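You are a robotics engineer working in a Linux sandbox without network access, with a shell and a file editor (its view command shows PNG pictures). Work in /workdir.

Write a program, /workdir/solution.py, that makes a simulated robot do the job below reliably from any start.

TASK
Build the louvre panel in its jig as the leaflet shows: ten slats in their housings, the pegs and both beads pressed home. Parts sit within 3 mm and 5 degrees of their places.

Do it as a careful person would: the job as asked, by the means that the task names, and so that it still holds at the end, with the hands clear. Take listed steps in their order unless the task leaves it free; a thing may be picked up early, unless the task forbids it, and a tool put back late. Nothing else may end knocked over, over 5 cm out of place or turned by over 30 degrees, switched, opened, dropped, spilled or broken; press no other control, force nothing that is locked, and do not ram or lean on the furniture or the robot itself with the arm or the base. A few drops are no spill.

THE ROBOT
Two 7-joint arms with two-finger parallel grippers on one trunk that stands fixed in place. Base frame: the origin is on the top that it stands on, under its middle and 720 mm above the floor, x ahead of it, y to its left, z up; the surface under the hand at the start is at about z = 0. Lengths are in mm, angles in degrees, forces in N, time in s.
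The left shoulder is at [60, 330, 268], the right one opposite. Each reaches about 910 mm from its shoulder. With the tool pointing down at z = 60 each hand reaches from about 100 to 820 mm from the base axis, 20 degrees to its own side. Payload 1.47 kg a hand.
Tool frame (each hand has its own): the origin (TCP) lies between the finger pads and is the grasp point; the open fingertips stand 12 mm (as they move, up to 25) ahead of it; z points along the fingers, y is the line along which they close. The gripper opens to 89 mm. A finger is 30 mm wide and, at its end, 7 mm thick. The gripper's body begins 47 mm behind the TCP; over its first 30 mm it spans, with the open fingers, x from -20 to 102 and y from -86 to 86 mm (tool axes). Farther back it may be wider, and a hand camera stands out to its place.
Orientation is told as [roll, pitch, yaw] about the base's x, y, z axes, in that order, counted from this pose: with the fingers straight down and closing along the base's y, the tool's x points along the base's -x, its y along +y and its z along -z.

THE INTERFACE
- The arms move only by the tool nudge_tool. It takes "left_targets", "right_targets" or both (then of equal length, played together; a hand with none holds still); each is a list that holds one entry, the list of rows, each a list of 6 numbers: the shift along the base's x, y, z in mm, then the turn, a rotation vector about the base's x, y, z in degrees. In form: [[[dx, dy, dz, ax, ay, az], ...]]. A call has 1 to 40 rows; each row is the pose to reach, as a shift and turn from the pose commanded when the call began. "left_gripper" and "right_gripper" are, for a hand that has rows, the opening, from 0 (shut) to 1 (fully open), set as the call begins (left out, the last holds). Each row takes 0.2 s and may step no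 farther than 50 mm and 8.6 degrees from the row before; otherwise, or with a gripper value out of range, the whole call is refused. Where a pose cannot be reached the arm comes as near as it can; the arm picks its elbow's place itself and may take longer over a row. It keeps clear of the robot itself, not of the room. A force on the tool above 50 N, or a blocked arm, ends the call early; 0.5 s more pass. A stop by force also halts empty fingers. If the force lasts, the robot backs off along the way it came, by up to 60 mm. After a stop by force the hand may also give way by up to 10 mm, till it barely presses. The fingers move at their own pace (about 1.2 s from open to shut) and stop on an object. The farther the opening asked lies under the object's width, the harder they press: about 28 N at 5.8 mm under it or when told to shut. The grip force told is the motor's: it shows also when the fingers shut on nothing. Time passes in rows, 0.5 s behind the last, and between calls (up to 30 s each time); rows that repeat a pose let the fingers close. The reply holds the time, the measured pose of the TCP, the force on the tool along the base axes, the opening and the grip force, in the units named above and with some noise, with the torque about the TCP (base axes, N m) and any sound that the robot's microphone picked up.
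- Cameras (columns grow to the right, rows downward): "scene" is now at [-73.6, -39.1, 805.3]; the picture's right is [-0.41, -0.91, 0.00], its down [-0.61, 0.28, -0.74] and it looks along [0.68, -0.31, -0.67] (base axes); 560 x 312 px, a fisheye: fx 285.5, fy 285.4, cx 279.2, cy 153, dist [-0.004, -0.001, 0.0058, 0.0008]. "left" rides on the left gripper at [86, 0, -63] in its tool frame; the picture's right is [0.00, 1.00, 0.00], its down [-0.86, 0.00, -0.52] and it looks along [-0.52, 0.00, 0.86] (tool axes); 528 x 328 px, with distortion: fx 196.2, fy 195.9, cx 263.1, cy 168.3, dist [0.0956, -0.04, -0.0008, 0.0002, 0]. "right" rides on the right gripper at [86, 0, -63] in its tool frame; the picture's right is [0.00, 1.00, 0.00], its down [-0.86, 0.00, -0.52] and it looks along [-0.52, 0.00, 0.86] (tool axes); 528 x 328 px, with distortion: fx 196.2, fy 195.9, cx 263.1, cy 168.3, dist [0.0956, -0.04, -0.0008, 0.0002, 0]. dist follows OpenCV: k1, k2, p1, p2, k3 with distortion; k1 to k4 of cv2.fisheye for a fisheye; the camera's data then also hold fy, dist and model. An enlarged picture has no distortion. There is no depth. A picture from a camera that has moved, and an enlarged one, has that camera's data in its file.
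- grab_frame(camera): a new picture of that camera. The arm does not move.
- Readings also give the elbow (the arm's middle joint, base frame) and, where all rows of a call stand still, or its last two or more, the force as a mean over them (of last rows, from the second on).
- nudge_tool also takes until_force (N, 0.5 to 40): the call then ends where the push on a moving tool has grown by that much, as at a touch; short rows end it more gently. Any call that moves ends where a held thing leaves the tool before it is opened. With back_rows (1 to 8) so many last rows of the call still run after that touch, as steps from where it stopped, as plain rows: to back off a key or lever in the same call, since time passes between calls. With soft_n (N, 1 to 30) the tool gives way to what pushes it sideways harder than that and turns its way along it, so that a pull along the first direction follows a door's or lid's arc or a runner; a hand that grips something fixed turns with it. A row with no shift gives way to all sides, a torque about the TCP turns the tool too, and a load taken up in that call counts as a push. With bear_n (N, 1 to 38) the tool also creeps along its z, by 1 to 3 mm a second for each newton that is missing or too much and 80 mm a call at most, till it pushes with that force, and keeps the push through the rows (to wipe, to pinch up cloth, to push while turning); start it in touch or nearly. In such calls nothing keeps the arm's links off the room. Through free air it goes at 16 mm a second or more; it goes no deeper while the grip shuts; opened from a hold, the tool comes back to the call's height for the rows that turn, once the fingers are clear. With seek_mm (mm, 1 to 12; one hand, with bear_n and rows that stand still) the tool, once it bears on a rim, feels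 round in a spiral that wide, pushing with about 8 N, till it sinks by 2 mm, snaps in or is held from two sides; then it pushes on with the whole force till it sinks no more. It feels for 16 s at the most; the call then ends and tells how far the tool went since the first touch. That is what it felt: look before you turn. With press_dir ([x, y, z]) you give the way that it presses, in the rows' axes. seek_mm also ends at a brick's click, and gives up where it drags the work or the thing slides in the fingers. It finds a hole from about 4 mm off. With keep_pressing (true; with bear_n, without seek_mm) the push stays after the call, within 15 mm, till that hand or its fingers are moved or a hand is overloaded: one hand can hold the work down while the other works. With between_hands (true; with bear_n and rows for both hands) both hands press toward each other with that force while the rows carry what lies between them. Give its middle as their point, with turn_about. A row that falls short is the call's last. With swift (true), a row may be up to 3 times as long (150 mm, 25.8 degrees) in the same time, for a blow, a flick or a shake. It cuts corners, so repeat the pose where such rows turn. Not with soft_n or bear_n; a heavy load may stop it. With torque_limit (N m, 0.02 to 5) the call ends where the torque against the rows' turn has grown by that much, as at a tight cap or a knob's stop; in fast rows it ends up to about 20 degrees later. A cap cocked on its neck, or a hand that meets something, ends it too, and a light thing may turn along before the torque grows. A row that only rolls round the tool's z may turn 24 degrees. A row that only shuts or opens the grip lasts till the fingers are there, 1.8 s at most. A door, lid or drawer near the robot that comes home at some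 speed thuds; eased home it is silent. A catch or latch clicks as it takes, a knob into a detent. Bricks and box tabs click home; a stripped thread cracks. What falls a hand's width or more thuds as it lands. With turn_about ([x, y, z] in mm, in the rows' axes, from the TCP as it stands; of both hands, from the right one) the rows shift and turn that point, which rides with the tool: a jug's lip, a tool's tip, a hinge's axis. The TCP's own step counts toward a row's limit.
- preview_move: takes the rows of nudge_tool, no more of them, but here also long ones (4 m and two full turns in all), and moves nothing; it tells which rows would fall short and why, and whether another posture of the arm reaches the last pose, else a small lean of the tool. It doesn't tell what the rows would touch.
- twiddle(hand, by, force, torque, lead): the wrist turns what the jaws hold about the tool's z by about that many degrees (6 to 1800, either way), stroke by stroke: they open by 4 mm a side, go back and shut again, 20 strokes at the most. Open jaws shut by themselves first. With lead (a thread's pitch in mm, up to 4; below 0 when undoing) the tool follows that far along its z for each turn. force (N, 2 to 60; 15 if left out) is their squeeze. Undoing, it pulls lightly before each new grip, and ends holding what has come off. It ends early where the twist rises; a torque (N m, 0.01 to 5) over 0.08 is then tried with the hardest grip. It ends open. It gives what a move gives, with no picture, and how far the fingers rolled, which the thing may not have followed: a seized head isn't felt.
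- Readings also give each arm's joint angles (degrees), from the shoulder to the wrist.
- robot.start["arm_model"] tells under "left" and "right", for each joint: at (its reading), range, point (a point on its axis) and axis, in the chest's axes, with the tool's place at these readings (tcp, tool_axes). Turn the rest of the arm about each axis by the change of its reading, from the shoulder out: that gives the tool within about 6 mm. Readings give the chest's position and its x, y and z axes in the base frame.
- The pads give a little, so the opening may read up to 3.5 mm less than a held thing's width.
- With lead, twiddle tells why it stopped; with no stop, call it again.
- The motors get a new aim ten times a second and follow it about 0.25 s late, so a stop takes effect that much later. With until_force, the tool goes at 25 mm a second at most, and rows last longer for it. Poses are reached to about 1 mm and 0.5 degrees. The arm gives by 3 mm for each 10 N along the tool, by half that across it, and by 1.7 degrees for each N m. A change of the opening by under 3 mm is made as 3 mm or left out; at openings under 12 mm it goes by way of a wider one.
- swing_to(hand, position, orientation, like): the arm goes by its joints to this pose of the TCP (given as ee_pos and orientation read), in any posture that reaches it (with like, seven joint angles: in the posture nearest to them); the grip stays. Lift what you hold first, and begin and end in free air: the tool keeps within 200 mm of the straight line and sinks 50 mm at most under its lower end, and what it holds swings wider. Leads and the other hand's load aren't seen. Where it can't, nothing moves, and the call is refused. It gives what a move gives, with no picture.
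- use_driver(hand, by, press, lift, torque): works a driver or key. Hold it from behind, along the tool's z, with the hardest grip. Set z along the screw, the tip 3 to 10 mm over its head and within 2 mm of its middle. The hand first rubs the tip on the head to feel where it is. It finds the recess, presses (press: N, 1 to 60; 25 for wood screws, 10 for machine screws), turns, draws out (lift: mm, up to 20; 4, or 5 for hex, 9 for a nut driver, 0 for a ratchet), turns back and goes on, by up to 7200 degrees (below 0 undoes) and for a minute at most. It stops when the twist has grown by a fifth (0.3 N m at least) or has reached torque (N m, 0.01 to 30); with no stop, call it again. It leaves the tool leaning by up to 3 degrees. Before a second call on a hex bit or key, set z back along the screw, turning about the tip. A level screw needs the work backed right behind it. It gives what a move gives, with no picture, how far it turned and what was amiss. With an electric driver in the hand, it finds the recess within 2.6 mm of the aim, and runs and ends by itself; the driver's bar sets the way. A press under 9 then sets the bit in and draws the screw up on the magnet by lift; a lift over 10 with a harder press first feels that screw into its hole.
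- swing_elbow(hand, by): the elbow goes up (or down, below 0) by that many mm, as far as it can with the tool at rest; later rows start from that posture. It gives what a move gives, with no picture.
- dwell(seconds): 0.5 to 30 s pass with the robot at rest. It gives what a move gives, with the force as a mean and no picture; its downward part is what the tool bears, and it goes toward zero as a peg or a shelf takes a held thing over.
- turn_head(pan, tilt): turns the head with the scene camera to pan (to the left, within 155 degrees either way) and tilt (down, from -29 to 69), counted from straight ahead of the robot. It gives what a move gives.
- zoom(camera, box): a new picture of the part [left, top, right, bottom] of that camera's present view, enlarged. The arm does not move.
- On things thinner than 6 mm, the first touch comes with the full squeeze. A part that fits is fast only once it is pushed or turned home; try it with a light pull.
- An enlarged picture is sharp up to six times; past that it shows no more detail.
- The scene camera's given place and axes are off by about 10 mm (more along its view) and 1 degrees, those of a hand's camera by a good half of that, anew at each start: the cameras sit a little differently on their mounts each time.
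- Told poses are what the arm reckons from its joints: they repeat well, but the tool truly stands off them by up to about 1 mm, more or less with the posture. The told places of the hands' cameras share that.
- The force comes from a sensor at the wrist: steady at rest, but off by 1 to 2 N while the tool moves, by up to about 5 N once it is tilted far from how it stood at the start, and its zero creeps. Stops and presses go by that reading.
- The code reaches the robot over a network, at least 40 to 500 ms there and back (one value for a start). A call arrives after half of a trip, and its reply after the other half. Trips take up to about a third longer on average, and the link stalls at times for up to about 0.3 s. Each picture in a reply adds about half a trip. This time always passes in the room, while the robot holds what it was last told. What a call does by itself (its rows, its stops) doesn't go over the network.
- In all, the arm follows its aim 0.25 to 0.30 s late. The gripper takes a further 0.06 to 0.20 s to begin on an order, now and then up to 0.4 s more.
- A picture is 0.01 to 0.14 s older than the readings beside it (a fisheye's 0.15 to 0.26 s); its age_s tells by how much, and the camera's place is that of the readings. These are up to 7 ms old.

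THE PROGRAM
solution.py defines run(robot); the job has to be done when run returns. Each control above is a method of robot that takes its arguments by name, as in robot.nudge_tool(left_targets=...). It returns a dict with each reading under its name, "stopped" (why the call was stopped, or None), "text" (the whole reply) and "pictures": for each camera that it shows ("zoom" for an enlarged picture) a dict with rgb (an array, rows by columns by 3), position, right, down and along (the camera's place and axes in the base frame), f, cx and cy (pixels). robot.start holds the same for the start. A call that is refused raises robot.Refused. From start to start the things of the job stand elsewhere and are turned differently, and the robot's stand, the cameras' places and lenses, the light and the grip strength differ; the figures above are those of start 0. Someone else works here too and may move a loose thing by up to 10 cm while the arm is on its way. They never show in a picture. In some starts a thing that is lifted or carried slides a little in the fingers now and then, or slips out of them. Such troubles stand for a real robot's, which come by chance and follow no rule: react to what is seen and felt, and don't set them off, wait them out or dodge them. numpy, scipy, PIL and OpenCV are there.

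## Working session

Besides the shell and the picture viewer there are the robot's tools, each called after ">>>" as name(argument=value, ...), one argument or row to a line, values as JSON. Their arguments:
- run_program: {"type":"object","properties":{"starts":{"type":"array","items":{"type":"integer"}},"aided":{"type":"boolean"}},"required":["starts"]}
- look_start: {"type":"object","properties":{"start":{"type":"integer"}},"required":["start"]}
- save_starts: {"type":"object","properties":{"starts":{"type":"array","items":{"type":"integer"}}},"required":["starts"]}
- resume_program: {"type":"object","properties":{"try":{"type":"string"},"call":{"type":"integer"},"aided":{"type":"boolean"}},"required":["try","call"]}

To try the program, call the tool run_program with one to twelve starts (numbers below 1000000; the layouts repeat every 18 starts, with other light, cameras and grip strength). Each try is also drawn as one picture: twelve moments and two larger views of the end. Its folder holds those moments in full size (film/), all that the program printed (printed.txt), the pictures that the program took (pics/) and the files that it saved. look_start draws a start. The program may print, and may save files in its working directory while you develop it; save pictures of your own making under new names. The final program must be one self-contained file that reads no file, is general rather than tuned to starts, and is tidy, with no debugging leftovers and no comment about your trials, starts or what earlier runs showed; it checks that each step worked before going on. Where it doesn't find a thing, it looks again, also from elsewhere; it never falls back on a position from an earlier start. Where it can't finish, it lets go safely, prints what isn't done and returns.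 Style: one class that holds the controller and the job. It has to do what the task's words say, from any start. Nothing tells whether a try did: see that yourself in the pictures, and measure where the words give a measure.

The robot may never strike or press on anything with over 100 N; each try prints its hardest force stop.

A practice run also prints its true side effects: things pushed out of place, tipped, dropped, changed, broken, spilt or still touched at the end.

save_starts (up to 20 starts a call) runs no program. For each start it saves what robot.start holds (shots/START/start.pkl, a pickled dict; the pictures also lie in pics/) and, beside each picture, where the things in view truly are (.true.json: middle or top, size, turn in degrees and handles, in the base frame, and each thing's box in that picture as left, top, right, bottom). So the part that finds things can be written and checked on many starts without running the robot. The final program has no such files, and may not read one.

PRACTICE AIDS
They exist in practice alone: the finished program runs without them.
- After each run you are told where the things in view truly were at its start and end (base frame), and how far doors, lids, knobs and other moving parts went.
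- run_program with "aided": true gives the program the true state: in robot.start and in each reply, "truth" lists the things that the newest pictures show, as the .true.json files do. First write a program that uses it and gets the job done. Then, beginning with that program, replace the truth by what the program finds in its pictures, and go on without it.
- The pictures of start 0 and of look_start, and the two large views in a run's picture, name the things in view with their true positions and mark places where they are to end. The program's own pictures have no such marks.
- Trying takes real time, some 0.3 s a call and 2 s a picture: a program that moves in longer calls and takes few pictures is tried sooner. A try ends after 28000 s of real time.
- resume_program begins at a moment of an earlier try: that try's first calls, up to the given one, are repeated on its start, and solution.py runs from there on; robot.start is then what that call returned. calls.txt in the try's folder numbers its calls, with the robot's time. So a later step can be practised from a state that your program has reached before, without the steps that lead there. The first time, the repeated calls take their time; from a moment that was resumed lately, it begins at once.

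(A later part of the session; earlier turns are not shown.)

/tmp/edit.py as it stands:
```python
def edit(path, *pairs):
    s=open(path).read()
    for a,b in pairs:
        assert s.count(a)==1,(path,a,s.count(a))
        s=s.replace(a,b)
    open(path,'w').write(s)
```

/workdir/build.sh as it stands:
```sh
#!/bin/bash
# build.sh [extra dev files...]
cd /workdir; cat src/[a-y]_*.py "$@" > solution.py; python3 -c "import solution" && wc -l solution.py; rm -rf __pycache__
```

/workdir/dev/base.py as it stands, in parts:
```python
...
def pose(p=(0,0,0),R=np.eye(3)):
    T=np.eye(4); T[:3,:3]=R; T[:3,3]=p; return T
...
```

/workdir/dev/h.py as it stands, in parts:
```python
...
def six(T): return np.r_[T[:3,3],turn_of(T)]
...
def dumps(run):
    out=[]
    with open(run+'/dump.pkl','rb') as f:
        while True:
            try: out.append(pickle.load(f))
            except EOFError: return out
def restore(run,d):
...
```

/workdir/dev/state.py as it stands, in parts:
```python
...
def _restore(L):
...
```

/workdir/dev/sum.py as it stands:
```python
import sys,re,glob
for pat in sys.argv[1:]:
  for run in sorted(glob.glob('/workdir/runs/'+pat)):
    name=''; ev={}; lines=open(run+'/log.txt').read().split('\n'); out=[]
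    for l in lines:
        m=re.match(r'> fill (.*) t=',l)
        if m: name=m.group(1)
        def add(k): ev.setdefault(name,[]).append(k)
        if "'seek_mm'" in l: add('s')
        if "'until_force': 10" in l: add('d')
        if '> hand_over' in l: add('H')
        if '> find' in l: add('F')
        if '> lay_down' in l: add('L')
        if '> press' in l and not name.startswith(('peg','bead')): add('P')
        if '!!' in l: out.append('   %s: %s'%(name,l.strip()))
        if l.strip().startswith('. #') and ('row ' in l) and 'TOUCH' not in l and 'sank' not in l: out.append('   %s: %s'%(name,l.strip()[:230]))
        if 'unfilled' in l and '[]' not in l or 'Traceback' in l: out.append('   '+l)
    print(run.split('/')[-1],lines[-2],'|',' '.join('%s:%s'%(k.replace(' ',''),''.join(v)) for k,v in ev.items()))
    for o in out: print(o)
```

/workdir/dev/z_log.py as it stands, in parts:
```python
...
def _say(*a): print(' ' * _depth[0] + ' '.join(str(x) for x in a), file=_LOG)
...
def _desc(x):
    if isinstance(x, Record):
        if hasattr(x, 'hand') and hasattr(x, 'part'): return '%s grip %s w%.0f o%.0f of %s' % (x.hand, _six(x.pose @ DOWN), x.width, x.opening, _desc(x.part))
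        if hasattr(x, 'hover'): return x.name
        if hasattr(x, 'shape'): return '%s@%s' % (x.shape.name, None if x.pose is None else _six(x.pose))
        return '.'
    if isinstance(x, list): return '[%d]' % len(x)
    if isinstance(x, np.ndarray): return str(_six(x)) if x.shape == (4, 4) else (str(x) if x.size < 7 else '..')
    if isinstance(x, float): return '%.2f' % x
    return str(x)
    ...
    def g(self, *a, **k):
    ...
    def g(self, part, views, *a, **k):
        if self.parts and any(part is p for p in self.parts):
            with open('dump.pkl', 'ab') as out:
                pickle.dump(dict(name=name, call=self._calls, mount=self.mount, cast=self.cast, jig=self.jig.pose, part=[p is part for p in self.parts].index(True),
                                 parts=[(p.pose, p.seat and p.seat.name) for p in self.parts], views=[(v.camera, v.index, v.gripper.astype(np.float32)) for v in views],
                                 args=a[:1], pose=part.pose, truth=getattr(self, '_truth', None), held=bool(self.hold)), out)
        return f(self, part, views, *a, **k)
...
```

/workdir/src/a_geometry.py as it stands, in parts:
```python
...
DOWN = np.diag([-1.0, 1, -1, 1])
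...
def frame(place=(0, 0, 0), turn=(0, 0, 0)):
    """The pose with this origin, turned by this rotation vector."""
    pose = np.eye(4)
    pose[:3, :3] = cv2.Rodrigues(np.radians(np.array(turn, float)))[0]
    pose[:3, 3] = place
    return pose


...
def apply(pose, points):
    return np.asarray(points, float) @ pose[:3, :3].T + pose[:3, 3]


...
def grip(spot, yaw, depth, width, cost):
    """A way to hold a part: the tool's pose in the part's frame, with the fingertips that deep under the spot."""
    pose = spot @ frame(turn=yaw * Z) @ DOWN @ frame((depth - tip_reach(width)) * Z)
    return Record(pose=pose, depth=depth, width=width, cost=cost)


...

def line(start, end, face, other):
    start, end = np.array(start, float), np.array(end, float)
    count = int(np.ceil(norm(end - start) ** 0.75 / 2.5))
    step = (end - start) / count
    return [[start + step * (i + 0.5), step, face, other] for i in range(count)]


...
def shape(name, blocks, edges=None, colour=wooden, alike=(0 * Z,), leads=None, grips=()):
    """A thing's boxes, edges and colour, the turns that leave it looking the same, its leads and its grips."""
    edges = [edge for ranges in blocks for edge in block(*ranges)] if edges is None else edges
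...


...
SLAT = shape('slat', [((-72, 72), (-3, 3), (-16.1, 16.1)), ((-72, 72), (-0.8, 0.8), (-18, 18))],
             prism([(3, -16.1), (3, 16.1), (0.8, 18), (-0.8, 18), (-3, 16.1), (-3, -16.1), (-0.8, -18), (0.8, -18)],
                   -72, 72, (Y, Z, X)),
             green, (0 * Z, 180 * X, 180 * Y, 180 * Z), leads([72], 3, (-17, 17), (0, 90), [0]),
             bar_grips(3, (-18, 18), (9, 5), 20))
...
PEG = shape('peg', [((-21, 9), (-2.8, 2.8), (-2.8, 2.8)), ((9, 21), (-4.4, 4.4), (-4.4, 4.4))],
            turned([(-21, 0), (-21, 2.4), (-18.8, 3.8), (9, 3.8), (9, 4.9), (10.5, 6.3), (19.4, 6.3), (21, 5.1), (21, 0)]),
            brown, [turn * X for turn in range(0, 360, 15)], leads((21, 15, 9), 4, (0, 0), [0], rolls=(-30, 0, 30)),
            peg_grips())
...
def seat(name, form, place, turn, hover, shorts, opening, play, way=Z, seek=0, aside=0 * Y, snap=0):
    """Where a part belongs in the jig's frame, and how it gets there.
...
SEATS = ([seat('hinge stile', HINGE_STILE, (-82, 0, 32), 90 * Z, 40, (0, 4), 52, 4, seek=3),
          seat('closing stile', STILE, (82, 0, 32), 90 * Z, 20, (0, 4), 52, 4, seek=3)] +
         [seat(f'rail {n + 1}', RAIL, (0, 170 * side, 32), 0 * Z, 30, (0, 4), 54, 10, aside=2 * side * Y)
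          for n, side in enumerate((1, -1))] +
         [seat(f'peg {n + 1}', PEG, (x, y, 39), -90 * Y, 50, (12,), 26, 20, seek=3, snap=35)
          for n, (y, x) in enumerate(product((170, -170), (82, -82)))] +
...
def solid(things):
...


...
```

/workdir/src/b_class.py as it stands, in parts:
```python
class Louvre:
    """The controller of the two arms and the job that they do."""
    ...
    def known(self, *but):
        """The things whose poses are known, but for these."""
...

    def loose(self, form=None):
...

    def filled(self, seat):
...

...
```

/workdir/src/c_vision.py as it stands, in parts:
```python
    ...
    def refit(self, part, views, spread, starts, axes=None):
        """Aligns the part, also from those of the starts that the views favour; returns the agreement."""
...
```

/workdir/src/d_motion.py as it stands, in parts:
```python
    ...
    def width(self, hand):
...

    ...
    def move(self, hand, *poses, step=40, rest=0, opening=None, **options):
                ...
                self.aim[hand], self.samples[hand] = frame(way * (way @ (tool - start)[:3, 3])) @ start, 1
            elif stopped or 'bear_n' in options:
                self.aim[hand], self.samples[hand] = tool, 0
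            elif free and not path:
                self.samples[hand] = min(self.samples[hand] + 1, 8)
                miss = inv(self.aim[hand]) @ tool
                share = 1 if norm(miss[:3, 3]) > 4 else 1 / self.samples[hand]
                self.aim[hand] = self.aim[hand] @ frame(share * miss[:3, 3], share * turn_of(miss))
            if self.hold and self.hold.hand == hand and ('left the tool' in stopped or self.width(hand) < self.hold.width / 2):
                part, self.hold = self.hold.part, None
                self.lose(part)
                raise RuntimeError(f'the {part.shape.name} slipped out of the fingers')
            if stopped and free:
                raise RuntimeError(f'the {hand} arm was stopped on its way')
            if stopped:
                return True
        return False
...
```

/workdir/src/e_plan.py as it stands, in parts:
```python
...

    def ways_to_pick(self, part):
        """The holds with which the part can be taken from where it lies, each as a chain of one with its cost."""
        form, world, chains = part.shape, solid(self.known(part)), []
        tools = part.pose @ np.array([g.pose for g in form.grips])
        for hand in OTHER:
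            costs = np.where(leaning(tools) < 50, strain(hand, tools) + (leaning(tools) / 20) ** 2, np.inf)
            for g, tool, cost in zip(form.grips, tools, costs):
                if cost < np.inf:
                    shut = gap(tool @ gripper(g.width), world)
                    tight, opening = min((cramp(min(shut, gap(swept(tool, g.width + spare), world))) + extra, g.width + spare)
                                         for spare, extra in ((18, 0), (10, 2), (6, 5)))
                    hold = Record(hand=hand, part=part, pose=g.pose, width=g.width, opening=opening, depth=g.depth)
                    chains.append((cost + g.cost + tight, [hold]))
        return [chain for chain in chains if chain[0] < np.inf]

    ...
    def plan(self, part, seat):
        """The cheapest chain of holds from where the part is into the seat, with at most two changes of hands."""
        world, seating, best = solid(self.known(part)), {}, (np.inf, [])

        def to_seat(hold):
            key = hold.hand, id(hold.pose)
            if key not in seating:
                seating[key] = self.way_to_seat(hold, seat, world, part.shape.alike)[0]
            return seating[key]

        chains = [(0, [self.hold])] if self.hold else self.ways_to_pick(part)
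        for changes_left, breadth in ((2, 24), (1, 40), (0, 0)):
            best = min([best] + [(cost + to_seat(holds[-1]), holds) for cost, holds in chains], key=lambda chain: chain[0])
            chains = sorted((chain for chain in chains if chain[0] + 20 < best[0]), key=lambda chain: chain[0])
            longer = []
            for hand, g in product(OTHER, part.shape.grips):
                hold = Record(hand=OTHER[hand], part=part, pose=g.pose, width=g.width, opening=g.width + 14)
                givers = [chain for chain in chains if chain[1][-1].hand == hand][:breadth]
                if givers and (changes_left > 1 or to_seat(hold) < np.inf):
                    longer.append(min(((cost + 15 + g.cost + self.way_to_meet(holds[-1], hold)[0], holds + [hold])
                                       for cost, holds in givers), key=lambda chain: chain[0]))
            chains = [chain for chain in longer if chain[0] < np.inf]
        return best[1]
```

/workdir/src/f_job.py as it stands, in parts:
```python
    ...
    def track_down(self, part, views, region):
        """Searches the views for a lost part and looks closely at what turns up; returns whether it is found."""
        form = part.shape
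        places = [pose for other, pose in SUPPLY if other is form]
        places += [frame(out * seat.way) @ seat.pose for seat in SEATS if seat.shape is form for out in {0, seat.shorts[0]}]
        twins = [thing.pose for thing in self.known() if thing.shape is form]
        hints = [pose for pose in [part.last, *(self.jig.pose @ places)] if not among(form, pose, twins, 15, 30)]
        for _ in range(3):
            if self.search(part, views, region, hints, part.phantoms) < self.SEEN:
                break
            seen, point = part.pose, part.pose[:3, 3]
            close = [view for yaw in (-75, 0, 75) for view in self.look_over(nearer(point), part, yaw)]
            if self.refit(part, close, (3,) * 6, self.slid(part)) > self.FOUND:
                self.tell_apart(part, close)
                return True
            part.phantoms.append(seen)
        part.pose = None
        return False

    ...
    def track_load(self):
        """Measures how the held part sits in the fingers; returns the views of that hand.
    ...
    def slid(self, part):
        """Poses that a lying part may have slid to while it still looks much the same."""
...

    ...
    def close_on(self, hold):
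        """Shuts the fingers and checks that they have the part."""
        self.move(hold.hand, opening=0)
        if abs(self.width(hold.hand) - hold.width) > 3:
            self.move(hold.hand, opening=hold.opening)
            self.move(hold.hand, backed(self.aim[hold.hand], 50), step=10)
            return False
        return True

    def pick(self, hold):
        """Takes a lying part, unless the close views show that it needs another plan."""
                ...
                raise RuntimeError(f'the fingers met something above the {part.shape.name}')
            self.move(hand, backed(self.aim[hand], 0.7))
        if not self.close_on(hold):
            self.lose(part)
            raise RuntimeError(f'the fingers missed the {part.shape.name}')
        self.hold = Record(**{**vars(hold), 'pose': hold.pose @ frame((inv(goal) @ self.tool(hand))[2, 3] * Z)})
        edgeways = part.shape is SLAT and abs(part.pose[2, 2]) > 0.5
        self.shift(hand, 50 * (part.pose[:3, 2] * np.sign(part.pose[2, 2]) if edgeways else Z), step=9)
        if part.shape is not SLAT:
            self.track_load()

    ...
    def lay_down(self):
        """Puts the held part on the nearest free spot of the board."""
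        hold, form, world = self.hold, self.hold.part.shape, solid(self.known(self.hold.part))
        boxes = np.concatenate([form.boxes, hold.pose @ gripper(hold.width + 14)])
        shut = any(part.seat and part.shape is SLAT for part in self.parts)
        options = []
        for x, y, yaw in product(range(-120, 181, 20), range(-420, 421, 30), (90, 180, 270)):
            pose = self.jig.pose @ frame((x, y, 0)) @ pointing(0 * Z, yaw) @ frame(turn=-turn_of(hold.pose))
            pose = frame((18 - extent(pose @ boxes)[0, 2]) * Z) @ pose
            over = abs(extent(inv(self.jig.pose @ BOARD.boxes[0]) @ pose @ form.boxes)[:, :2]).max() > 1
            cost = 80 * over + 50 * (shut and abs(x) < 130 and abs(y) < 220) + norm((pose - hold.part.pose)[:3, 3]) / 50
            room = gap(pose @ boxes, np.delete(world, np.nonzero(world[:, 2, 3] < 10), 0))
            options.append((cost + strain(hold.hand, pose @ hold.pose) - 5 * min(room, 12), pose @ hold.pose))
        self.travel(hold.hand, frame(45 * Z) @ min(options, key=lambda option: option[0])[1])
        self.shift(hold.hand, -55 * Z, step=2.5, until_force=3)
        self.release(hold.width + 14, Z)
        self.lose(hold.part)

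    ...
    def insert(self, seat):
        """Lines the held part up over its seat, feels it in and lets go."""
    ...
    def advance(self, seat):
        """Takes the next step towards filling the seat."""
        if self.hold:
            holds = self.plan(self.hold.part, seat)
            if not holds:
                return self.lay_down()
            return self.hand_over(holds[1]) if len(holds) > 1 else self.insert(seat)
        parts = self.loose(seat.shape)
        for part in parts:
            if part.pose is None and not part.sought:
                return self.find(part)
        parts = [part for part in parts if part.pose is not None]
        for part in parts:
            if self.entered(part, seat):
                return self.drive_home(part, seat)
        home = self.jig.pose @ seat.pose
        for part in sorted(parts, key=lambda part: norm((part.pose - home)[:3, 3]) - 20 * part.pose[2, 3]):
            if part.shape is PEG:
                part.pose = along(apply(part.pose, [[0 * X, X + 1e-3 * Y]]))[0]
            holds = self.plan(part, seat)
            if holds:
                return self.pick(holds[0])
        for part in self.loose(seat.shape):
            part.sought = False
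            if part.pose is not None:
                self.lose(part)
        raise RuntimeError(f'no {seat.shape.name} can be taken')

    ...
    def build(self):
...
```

View /workdir/runs/031_start21/film.png

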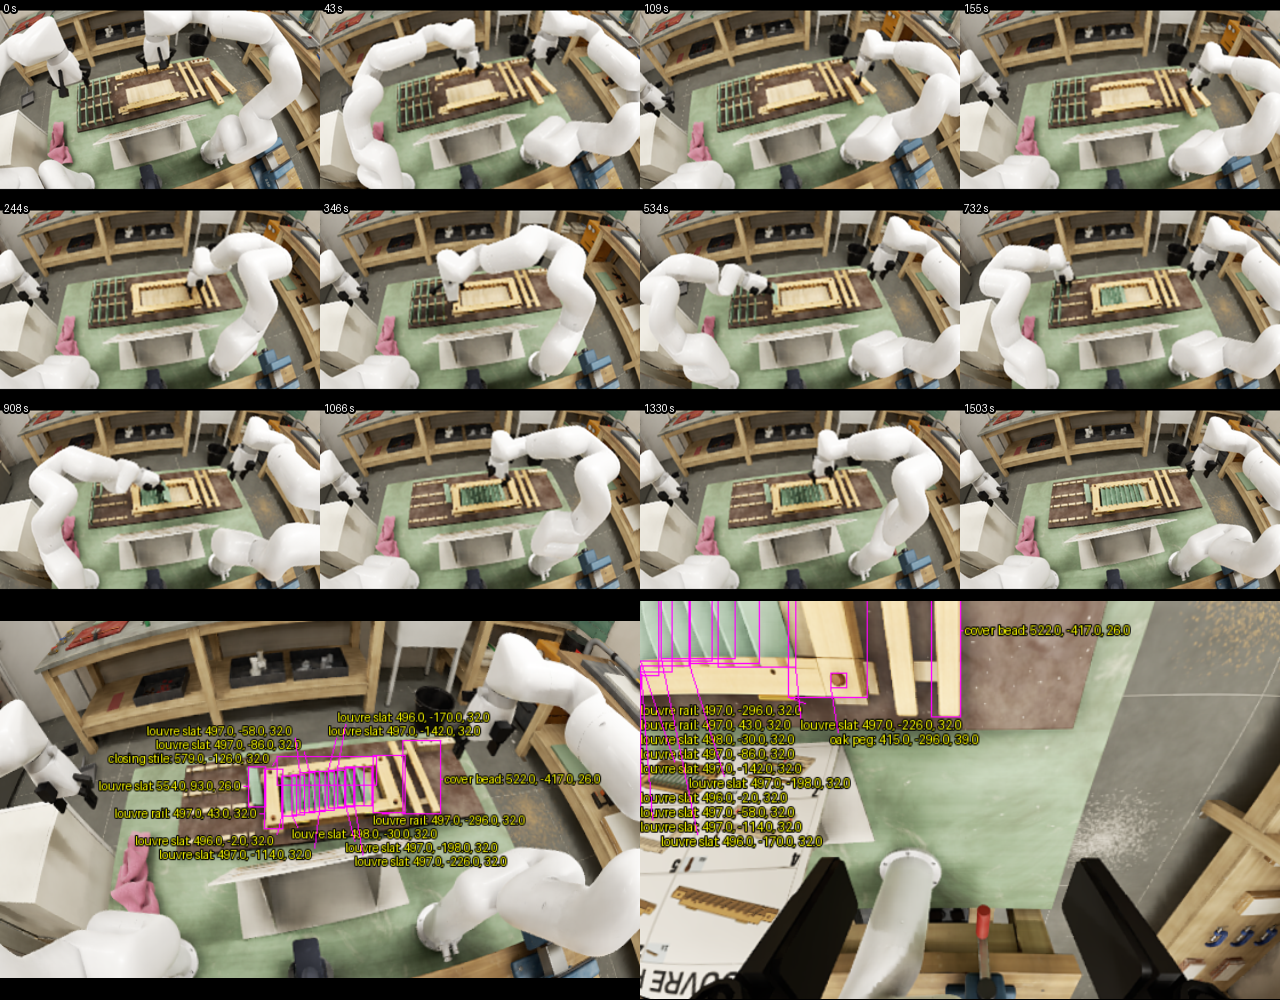

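```bash
cd /workdir && python3 - <<'E'
import sys; sys.path.insert(0,'dev')
from edit import edit
edit('src/a_geometry.py',
('''def line(start, end, face, other):''','''def pinches(form, pose):
    """Grips on the corners of a part that lies awry, good only for taking it to a better place."""
    grips, ahead = [], np.degrees(np.arctan2(pose[1, 0], pose[0, 0]))
    shares, yaws = ([0], range(0, 360, 30)) if form is PEG else (np.arange(-3, 4) * 0.27, (0, 180))
    for share, yaw, roll, pitch in product(shares, yaws, (-24, -12, 0, 12, 24), (-20, 0, 20)):
        spot = inv(pose) @ frame(apply(pose, share * form.half * X), (ahead + yaw) * Z) @ frame(turn=(roll, pitch, 0))
        points = apply(inv(spot), form.edges[:, 0])
        _, y, z = points[abs(points[:, 0]) < 12].T
        if len(y) and np.ptp(y) < 60:
            spot = spot @ frame((0, y.min() + np.ptp(y) / 2, min(z[y < y.min() + 1].max(), z[y > y.max() - 1].max())))
            grips += [grip(spot, 0, depth, np.ptp(y), 8 * share ** 2 + abs(pitch) / 5 - depth) for depth in (5, 2, 0)]
    return grips


def line(start, end, face, other):'''))
edit('src/d_motion.py',
("self.width(hand) < self.hold.width / 2)", "self.width(hand) < 2)"))
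edit('src/e_plan.py',
("def ways_to_pick(self, part):","def ways_to_pick(self, part, grips):"),
("""        form, world, chains = part.shape, solid(self.known(part)), []
        tools = part.pose @ np.array([g.pose for g in form.grips])
""","""        world, chains = solid(self.known(part)), []
        tools = part.pose @ np.reshape([g.pose for g in grips], (-1, 4, 4))
"""),
("zip(form.grips, tools, costs)","zip(grips, tools, costs)"),
("""                    hold = Record(hand=hand, part=part, pose=g.pose, width=g.width, opening=opening, depth=g.depth)
""","""                    hold = Record(hand=hand, part=part, pose=g.pose, width=g.width, opening=opening, depth=g.depth,
                                  exact=grips is part.shape.grips)
"""),
("else self.ways_to_pick(part)","else self.ways_to_pick(part, part.shape.grips)"),
("width=g.width, opening=g.width + 14)","width=g.width, opening=g.width + 14, exact=True)"))
edit('src/f_job.py',
("for seat in SEATS if seat.shape is form for out in {0, seat.shorts[0]}]",
 "for seat in SEATS for out in {0, seat.shorts[0]}\n                   if seat.shape is form and not self.filled(seat)]"),
("if abs(self.width(hold.hand) - hold.width) > 3:","if self.width(hold.hand) < 2 or hold.exact and abs(self.width(hold.hand) - hold.width) > 3:"),
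("        if part.shape is not SLAT:\n            self.track_load()","        if hold.exact and part.shape is not SLAT:\n            self.track_load()"),
("holds = self.plan(self.hold.part, seat)\n","holds = self.hold.exact and self.plan(self.hold.part, seat)\n"),
("5 * min(room, 12)","4 * room"),
("""        for part in self.loose(seat.shape):
            part.sought = False
""","""        chains = [chain for part in parts for chain in self.ways_to_pick(part, pinches(part.shape, part.pose))]
        if chains:
            return self.pick(min(chains, key=lambda chain: chain[0])[1][0])
        for part in self.loose(seat.shape):
            part.sought = False
"""))
E
cat > dev/z_drop.py <<'E'
import random
_rng = random.Random()
_P = {'closing stile': 0.4, 'rail': 0.4, 'peg': 0.45, 'slat': 0.45, 'bead': 0.6, 'hinge stile': 0}
_call0 = Louvre.call
def _call(self, control, **k):
    h = self.hold and self.hold.hand
    if control == 'nudge_tool' and h and h + '_targets' in k and len(k) == 1:
        rows, part = k[h + '_targets'][0], self.hold.part
        if not hasattr(self.hold, 'fuse'):
            part.drops = getattr(part, 'drops', 0)
            self.hold.fuse = _rng.randint(4, 36) if _rng.random() < _P[part.shape.name] * 0.5 ** part.drops else 1e9
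        if self.hold.fuse <= len(rows):
            part.drops += 1
            _call0(self, control, **{h + '_targets': [rows[:max(self.hold.fuse, 1)]]})
            _say('DROP', _desc(part))
            _call0(self, control, **{h + '_targets': [[[0] * 6] * 2], h + '_gripper': min((self.width(h) + 14) / 88.8, 1)})
            return {**self.reading, 'stopped': 'the held thing left the tool'}
        self.hold.fuse -= len(rows)
    return _call0(self, control, **k)
Louvre.call = _call
E
sed -i "s/return '%s grip %s w%.0f o%.0f of %s' % (x.hand,/return '%s %s %s w%.0f o%.0f of %s' % (x.hand, 'grip' if x.exact else 'PINCH',/" dev/z_log.py
sed -i "s/        if '> find' in l: add('F')/        if '> find' in l: add('F')\n        if 'DROP' in l: add('*')\n        if 'PINCH' in l and '> pick' in l: add('p')/; s/if '!!' in l: out/if '!!' in l and 'slipped' not in l: out/" dev/sum.py
./build.sh dev/z_log.py dev/z_drop.py; sed -n 1,40p dev/h.py
```

```text
1479 solution.py
import sys,os,glob,json,pickle,time
import numpy as np
from PIL import Image
np.set_printoptions(precision=2,suppress=True,linewidth=200)
src=''.join(open(f).read() for f in sorted(glob.glob('/workdir/src/[a-y]_*.py')))
open('/tmp/lv.py','w').write(src); sys.path.insert(0,'/tmp')
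from lv import *
CAM=np.eye(4); CAM[:3,:3]=np.array([[0,1,0],[-.856,0,-.517],[-.517,0,.856]]).T; CAM[:3,3]=[86,0,-63]
def loadpic(f):
    d=json.load(open(f[:-4]+'.json')); d={k:(np.array(v) if isinstance(v,list) else v) for k,v in d.items()}
    d['rgb']=np.array(Image.open(f).convert('RGB')); return d
def loadview(L,f,hand=None,opening=88.8):
    p=loadpic(f); T=frame(p['position']); T[:3,:3]=np.c_[p['right'],p['down'],p['along']]
    v=L.make_view(hand or ('left' if 'left' in os.path.basename(f) else 'right'),p,T@inv(CAM),opening); v.file=f; return v
def overlay(L,view,things,scale=2,crop=None,colors=((255,0,255),(0,0,255),(255,0,0),(0,200,0))):
    im=cv2.resize(view.image.clip(0,255).astype(np.uint8),None,fx=scale,fy=scale,interpolation=cv2.INTER_CUBIC)
    al=[]
    for i,(t,e) in enumerate(zip(things,L.visible(things,view))):
        if not len(e): continue
        P=apply(t.pose,e[:,0]); W=e[:,1]@t.pose[:3,:3].T
        a=(L.project(view,P-W*.7)[0]+.5)*scale-.5; b=(L.project(view,P+W*.7)[0]+.5)*scale-.5; al.append(a)
        for p,q in zip(a,b): cv2.line(im,tuple((p*16).astype(int)),tuple((q*16).astype(int)),colors[i%len(colors)],1,cv2.LINE_AA,4)
    if crop is not None and al:
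        al=np.concatenate(al); lo=np.maximum(al.min(0)-crop,0).astype(int); hi=(al.max(0)+crop).astype(int); im=im[lo[1]:hi[1],lo[0]:hi[0]]
    return im
def sheet(ims,out,W=1600):
    rows=[];cur=[];w=0
    for im in ims:
        if im.shape[1]>W: im=cv2.resize(im,None,fx=W/im.shape[1],fy=W/im.shape[1],interpolation=cv2.INTER_AREA)
        if w+im.shape[1]>W: rows.append(cur);cur=[];w=0
        cur.append(im);w+=im.shape[1]+2
    rows.append(cur); H=sum(max(i.shape[0] for i in r)+2 for r in rows); S=np.zeros((H,W,3),np.uint8); y=0
    for r in rows:
        x=0
        for im in r: S[y:y+im.shape[0],x:x+im.shape[1]]=im[:,:W-x]; x+=im.shape[1]+2
        y+=max(i.shape[0] for i in r)+2
    Image.fromarray(S).save(out)
def six(T): return np.r_[T[:3,3],turn_of(T)]
def nominalF(start):
    k=start%18; return np.array([497,-127,0.])+{4:[0,-100,0],17:[0,-100,0],14:[0,-50,0],10:[-50,250,0]}.get(k,[0,0,0])
```

```bash
cd /workdir/dev && sed -n 40,100p h.py; cat state.py; cat v1.py
```

```text
    k=start%18; return np.array([497,-127,0.])+{4:[0,-100,0],17:[0,-100,0],14:[0,-50,0],10:[-50,250,0]}.get(k,[0,0,0])

def dumps(run):
    out=[]
    with open(run+'/dump.pkl','rb') as f:
        while True:
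            try: out.append(pickle.load(f))
            except EOFError: return out
def restore(run,d):
    class R: start=pickle.load(open('/workdir/shots/1/start.pkl','rb'))
    L=Louvre(R); L.put_jig(d['jig']); L.mount=d['mount']; L.cast=d['cast']
    L.parts=[Record(shape=f,pose=p,seat=next((s for s in SEATS if s.name==n),None)) for (f,_),(p,n) in zip(SUPPLY,d['parts'])]
    fs=sorted((f for f in glob.glob(run+'/pics/*.png') if not os.path.basename(f).startswith('000_') and not f.endswith('_scene.png')),key=lambda f:int(os.path.basename(f).split('_')[0]))
    vs=[]
    for h,i,g in d['views']:
        v=L.make_view(h,loadpic(fs[i])); v.gripper=g.astype(float); v.file=fs[i]; vs.append(v)
    return L,L.parts[d['part']],vs
"""state.py run call [hand] -> dev/z_state.py with _restore(L): the controller's state at the last dump up to that call"""
from h import *
import base64
run,call=sys.argv[1],int(sys.argv[2]); hand=sys.argv[3] if len(sys.argv)>3 else None
d=[d for d in dumps(run) if d['call']<=call][-1]
s=dict(mount={k:v.tolist() for k,v in d['mount'].items()},cast={k:v.tolist() for k,v in d['cast'].items()},jig=d['jig'].tolist(),part=d['part'],
       parts=[(None if p is None else p.round(5).tolist(),n) for p,n in d['parts']],hand=hand)
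open('/workdir/dev/z_state.py','w').write('''
def _restore(L):
    s=%r
    L.mount={k:np.array(v) for k,v in s['mount'].items()}; L.cast={k:np.array(v) for k,v in s['cast'].items()}; L.put_jig(np.array(s['jig']))
    L.parts=[Record(shape=f,pose=L.jig.pose@q if p is None else np.array(p),seat=next((x for x in SEATS if x.name==n),None),misses=0) for (f,q),(p,n) in zip(SUPPLY,s['parts'])]
    for part,(p,n) in zip(L.parts,s['parts']):
        if p is None: L.lose(part)
    L.overview=L.call('grab_frame',camera='scene')['pictures']['scene']
    if s['hand']:
        p=L.parts[s['part']]; w=L.width(s['hand'])
        L.hold=Record(hand=s['hand'],part=p,pose=inv(p.pose)@L.tool(s['hand']),width=w,opening=w+14)
'''%s)
print(d['call'],d['name'],d['part'])
from h import *
run=sys.argv[1]; D=dumps(run); ims=[]
for c in map(int,sys.argv[2:]):
    d=next(d for d in D if d['call']==c); L,p,vs=restore(run,d); v=vs[-1]
    s=L.project(v,p.pose[:3,3])[0].astype(int); r=130 if 'zoom' in v.file else 50
    x,y=np.clip(s-r,0,np.array(v.image.shape[1::-1])-2*r); k=130/r
    raw=cv2.resize(v.image.clip(0,255).astype(np.uint8),None,fx=k,fy=k,interpolation=cv2.INTER_CUBIC); ov=overlay(L,v,[p],k)
    x,y=int(x*k),int(y*k); im=np.hstack([raw[y:y+260,x:x+260],ov[y:y+260,x:x+260]]).copy(); cv2.putText(im,str(c),(2,14),0,.5,(0,0,255),1); ims.append(im)
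sheet(ims,'pics/v1.png',1570)
```

```bash
cd /workdir/dev && cat > p1.py <<'E'
from h import *
run=sys.argv[1]; D=dumps(run)
for c in map(int,sys.argv[2:]):
    d=[d for d in D if d['call']<=c][-1]; L,p,vs=restore(run,d); p.pose=d['pose']
    if d['name']=='refit': L.refit(p,vs,(3,)*6,L.slid(p))
    t=time.time(); g=pinches(p.shape,p.pose); ch=sorted(L.ways_to_pick(p,g),key=lambda c:c[0])
    print(c,six(p.pose),len(g),len(ch),'%.1fs'%(time.time()-t))
    for cost,(h,) in ch[:4]: print('  %.1f'%cost,h.hand,six(p.pose@h.pose@DOWN),'w %.1f o %.1f d %.0f'%(h.width,h.opening,h.depth))
E
python3 p1.py ../runs/031_start21 585 619
```

```text
585 [ 554.31   92.89   26.3     4.17  -85.29 -152.24] 630 9 2.0s
  6.2 left [ 612.3    99.07   42.95   -0.     -0.   -173.91] w 31.5 o 41.5 d 2
  8.2 left [ 612.3    99.07   44.95   -0.     -0.   -173.91] w 31.5 o 41.5 d 0
  8.9 left [612.3   99.07  42.95  -0.     0.     6.09] w 31.5 o 41.5 d 2
  10.9 left [612.3   99.07  44.95  -0.     0.     6.09] w 31.5 o 41.5 d 0
619 [ 554.04   94.23   25.4     4.79 -100.62 -142.83] 630 12 2.1s
  6.3 left [ 612.03  100.4    42.25    0.     -0.   -173.93] w 34.4 o 44.4 d 2
  8.3 left [ 612.49   96.08   45.39   -0.96   18.18 -173.01] w 35.9 o 45.9 d 2
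  8.3 left [ 612.03  100.4    44.25    0.     -0.   -173.93] w 34.4 o 44.4 d 0
  8.9 left [ 612.53   95.66   47.35   -0.96   18.18 -173.01] w 35.9 o 45.9 d 0
```

```bash
cd /workdir/dev && python3 state.py ../runs/031_start21 585 && cat > z_cont.py <<'E'
def _main(L):
    _restore(L)
    L.set_up = lambda: None
    L.build()
E
sed -i "s/opening=w+14)/opening=w+14,exact=True)/" state.py; cd .. && ./build.sh dev/z_log.py dev/z_state.py dev/z_cont.py; sed -n 583,587p runs/031_start21/calls.txt | cut -c1-150
```

```text
585 refit 15
1474 solution.py
583 1039.9 s grab_frame
584 1043.0 s nudge_tool
585 1043.1 s grab_frame
586 1048.7 s nudge_tool
587 1048.8 s grab_frame
```

>>> resume_program(
  try="031_start21",
  call=585,
  aided=true,
)

```text
start 21: the program ran to its end; ended at 1251 s after 115 calls; force stops 0; side effects: none; picture: runs/032_start21/film.png
truly, at the start (base frame, mm): closing stile middle [660.0, -127.0, 32.0], turned 90.0 degrees; louvre rail middle [431.0, -583.0, 32.0], turned -74.0 degrees; louvre rail middle [388.0, -481.0, 32.0], turned 92.0 degrees; louvre slat middle [607.0, 118.0, 33.0], turned 90.0 degrees; louvre slat middle [607.0, 165.0, 33.0], turned 90.0 degrees; louvre slat middle [607.0, 212.0, 33.0], turned 90.0 degrees; louvre slat middle [607.0, 259.0, 33.0], turned 90.0 degrees; louvre slat middle [607.0, 306.0, 33.0], turned 90.0 degrees; louvre slat middle [437.0, 118.0, 33.0], turned 90.0 degrees; louvre slat middle [437.0, 165.0, 33.0], turned 90.0 degrees; louvre slat middle [437.0, 212.0, 33.0], turned 90.0 degrees; louvre slat middle [437.0, 259.0, 33.0], turned 90.0 degrees; louvre slat middle [437.0, 306.0, 33.0], turned 90.0 degrees; cover bead middle [522.0, -417.0, 26.0], turned -180.0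 degrees; oak peg middle [637.0, -567.0, 39.0], turned 90.0 degrees; oak peg middle [637.0, -531.0, 39.0], turned 90.0 degrees
truly, at the end (base frame, mm): closing stile middle [578.0, -125.0, 32.0], turned 90.0 degrees; louvre rail middle [497.0, -295.0, 32.0], turned -90.0 degrees; louvre rail middle [496.0, 45.0, 32.0], turned 90.0 degrees; louvre slat middle [497.0, -29.0, 32.0], turned 90.0 degrees; louvre slat middle [497.0, -85.0, 32.0], turned 90.0 degrees; louvre slat middle [496.0, -141.0, 32.0], turned 90.0 degrees; louvre slat middle [497.0, -197.0, 32.0], turned 90.0 degrees; louvre slat middle [497.0, -253.0, 32.0], turned -90.0 degrees; louvre slat middle [496.0, -1.0, 32.0], turned 90.0 degrees; louvre slat middle [497.0, -57.0, 32.0], turned 90.0 degrees; louvre slat middle [497.0, -113.0, 32.0], turned 90.0 degrees; louvre slat middle [496.0, -169.0, 32.0], turned 90.0 degrees; louvre slat middle [497.0, -225.0, 32.0], turned 90.0 degrees; cover bead middle [419.0, -125.0, 50.0], turned -90.0 degrees; oak peg middle [415.0, -295.0, 39.0], turned 103.0 degrees; oak peg middle [579.0, -295.0, 39.0], turned 103.0 degrees
The panel is built.
```

```bash
cd /workdir && grep -v '> fill' runs/032_start21/log.txt | cut -c1-210 | head -50; ./build.sh dev/z_log.py dev/z_drop.py
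```

```text
> inspect [4] t=1044
 frame 0.68 [497.15, -127.01, -0.14]
unfilled []
 plan slat@[ 554.1   93.    27.3    4.4  -85.3 -152.4] 0.2s
 > pick left PINCH [-58.3  11.9   7.3 -58.5   0.1  -0. ] w32 o50 of slat@[ 554.1   93.    27.3    4.4  -85.3 -152.4] t=1057
  refit 0.68 last 0.68 slat@[ 555.1   92.8   27.3    4.4  -85.4 -152.4] err [ 1.1 -0.2  1.3] yaw 96.0 tilt 58 #11
  refit 0.72 last 0.73 slat@[ 555.3   93.    27.1    4.5  -85.4 -152.4] err [ 1.3 -0.   1.1] yaw 96.0 tilt 58 #13
  . #15 l {'until_force': 4} [612.8, 99.2, 38.6] F [-0.4, 0.5, 0.1] T [-0.07, -0.07, -0.03] w 50.0 J [25, 38, -2, 96, 2, 46, 27]  
  . #16 l  [614.0, 99.7, 40.4] F [-0.3, 1.8, 2.8] T [-0.04, -0.05, -0.06] w 6.1 J [25, 38, -3, 96, 2, 46, 27]  
 > lay_down t=1078
  . #19 l {'until_force': 3} [438.2, 115.0, 40.2] F [-0.6, 0.3, 0.8] T [-0.01, -0.08, -0.03] w 6.1 J [16, 14, 14, 136, -6, 31, -56] row 22 (left hand): TOUCH; the commanded pose now lies on the row's li 
 > find slat@None t=1091
  search 0.73 slat@[438.5 176.3  33.    0.9  -0.7 -90.1] err [ 0.5  0.3 -0. ] yaw 0.0 tilt 0 1.8s
  refit 0.78 last 0.72 slat@[438.4 176.4  33.2   0.3  -0.3 -90.1] err [0.4 0.4 0.2] yaw 0.0 tilt 0 #33
 > pick right grip [ 0.   0.  34.1  0.   0.   0. ] w6 o24 of slat@[438.4 176.4  33.2   0.3  -0.3 -90.1] t=1114
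  refit 0.83 last 0.83 slat@[438.8 175.2  33.1   0.3  -0.3 -90.2] err [ 0.8 -0.8  0.1] yaw 0.0 tilt 0 #37
  refit 0.85 last 0.83 slat@[438.7 175.4  33.2   0.3  -0.3 -90.1] err [ 0.7 -0.6  0.2] yaw 0.0 tilt 0 #40
  . #42 r {'until_force': 4} [438.4, 175.4, 66.7] F [-0.2, 0.0, -0.4] T [0.05, -0.02, -0.02] w 23.5 J [39, 43, 19, 85, -16, 55, -28]  
  . #43 r  [438.4, 175.5, 66.9] F [0.2, 0.0, -0.1] T [0.04, 0.0, -0.02] w 6.1 J [39, 43, 19, 85, -16, 55, -28]  
 > insert slat 10 t=1136
   refit 0.69 last 0.62 slat@[ 498.  -206.    80.4  -44.9   -0.2   -0.4] err [-0.   1.   0.4] yaw -90.0 tilt 44 #48
   held [  -1.3    0.1   33.7    0.    -0.1 -180. ]
  frame 0.64 [497.58, -124.95, -0.1]
   refit 0.70 last 0.66 slat@[ 496.8 -218.4   65.9  -44.8    0.    -0.3] err [-0.2  0.6 -0.1] yaw -90.0 tilt 44 #51
   held [ -1.3   0.   33.7  -0.    0.2 179.9]
  frame 0.64 [497.58, -124.82, -0.15]
  . #53 r {'until_force': 5} [496.6, -219.2, 65.4] F [-1.2, -1.0, 2.7] T [-0.03, -0.05, 0.06] w 6.1 J [39, 29, -8, 113, -36, 70, 53]  
   frame 0.74 [497.27, -125.32, -0.13]
   refit 0.77 last 0.77 slat@[ 497.  -253.2   32.9  -46.3    0.1   -0.1] err [-0.  -0.2  0.9] yaw -90.0 tilt 46 #57
  height 0.4 True yaw -0
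> inspect [14] t=1156
 frame 0.70 [497.02, -125.98, -0.12]
unfilled []
 > pick right grip [  0.    0.   26.1   0.    0.  180. ] w26 o44 of bead@[ 521.4 -363.2   26.1    0.     0.1   -0.2] t=1161
  refit 0.78 last 0.78 bead@[ 521.5 -362.1   26.1    0.     0.    -0.1] err [-0.5 53.9  0.1] yaw -180.0 tilt 0 #63
  refit 0.82 last 0.80 bead@[ 521.6 -362.1   26.     0.    -0.1   -0.1] err [-0.4 53.9 -0. ] yaw -180.0 tilt 0 #65
  . #67 r {'until_force': 4} [521.6, -361.7, 52.1] F [-0.5, 0.3, -0.3] T [0.0, -0.06, -0.01] w 43.9 J [13, 16, -17, 130, 8, 35, -9]  
  . #68 r  [521.5, -361.8, 52.0] F [-0.2, 1.0, 0.1] T [-0.06, -0.02, -0.02] w 25.8 J [13, 16, -17, 130, 9, 35, -10]  
   refit 0.79 last 0.75 bead@[ 521.5 -362.1   75.9    0.3    0.2   -0.5] err [-0.5 53.9 49.9] yaw -180.0 tilt 0 #71
   held [  -0.     0.3   26.     0.     0.  -179.9]
 > insert bead 1 t=1175
   refit 0.75 last 0.76 bead@[ 574.  -125.2   87.5    0.2   -0.1   89.8] err [ 52.  290.8  61.5] yaw -180.0 tilt 0 #75
   held [  -0.     0.3   26.     0.     0.  -179.9]
  frame 0.66 [496.88, -125.39, -0.12]
   refit 0.69 last 0.70 bead@[ 573.7 -123.9   67.    -0.1    0.4   89.7] err [ 51.7 292.1  41. ] yaw -180.0 tilt 0 #78
   held [  -0.     0.4   26.     0.     0.  -179.9]
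  frame 0.64 [496.88, -125.57, -0.0]
  . #80 r {'until_force': 5} [573.6, -125.5, 77.4] F [-1.1, 0.3, 0.6] T [-0.03, -0.12, -0.06] w 25.8 J [22, 26, 0, 108, 0, 46, -68] row 10 (right hand): TOUCH; the commanded pose now lies on the row's l 
 > press bead@[ 573.7 -125.6   51.4    0.     0.    90. ] bead 1 36 t=1190
  . #83 r  [574.1, -125.6, 121.8] F [0.3, 0.2, -0.2] T [0.01, 0.05, -0.02] w 0.0 J [32, 23, -12, 106, 6, 52, 18]  
1479 solution.py
```

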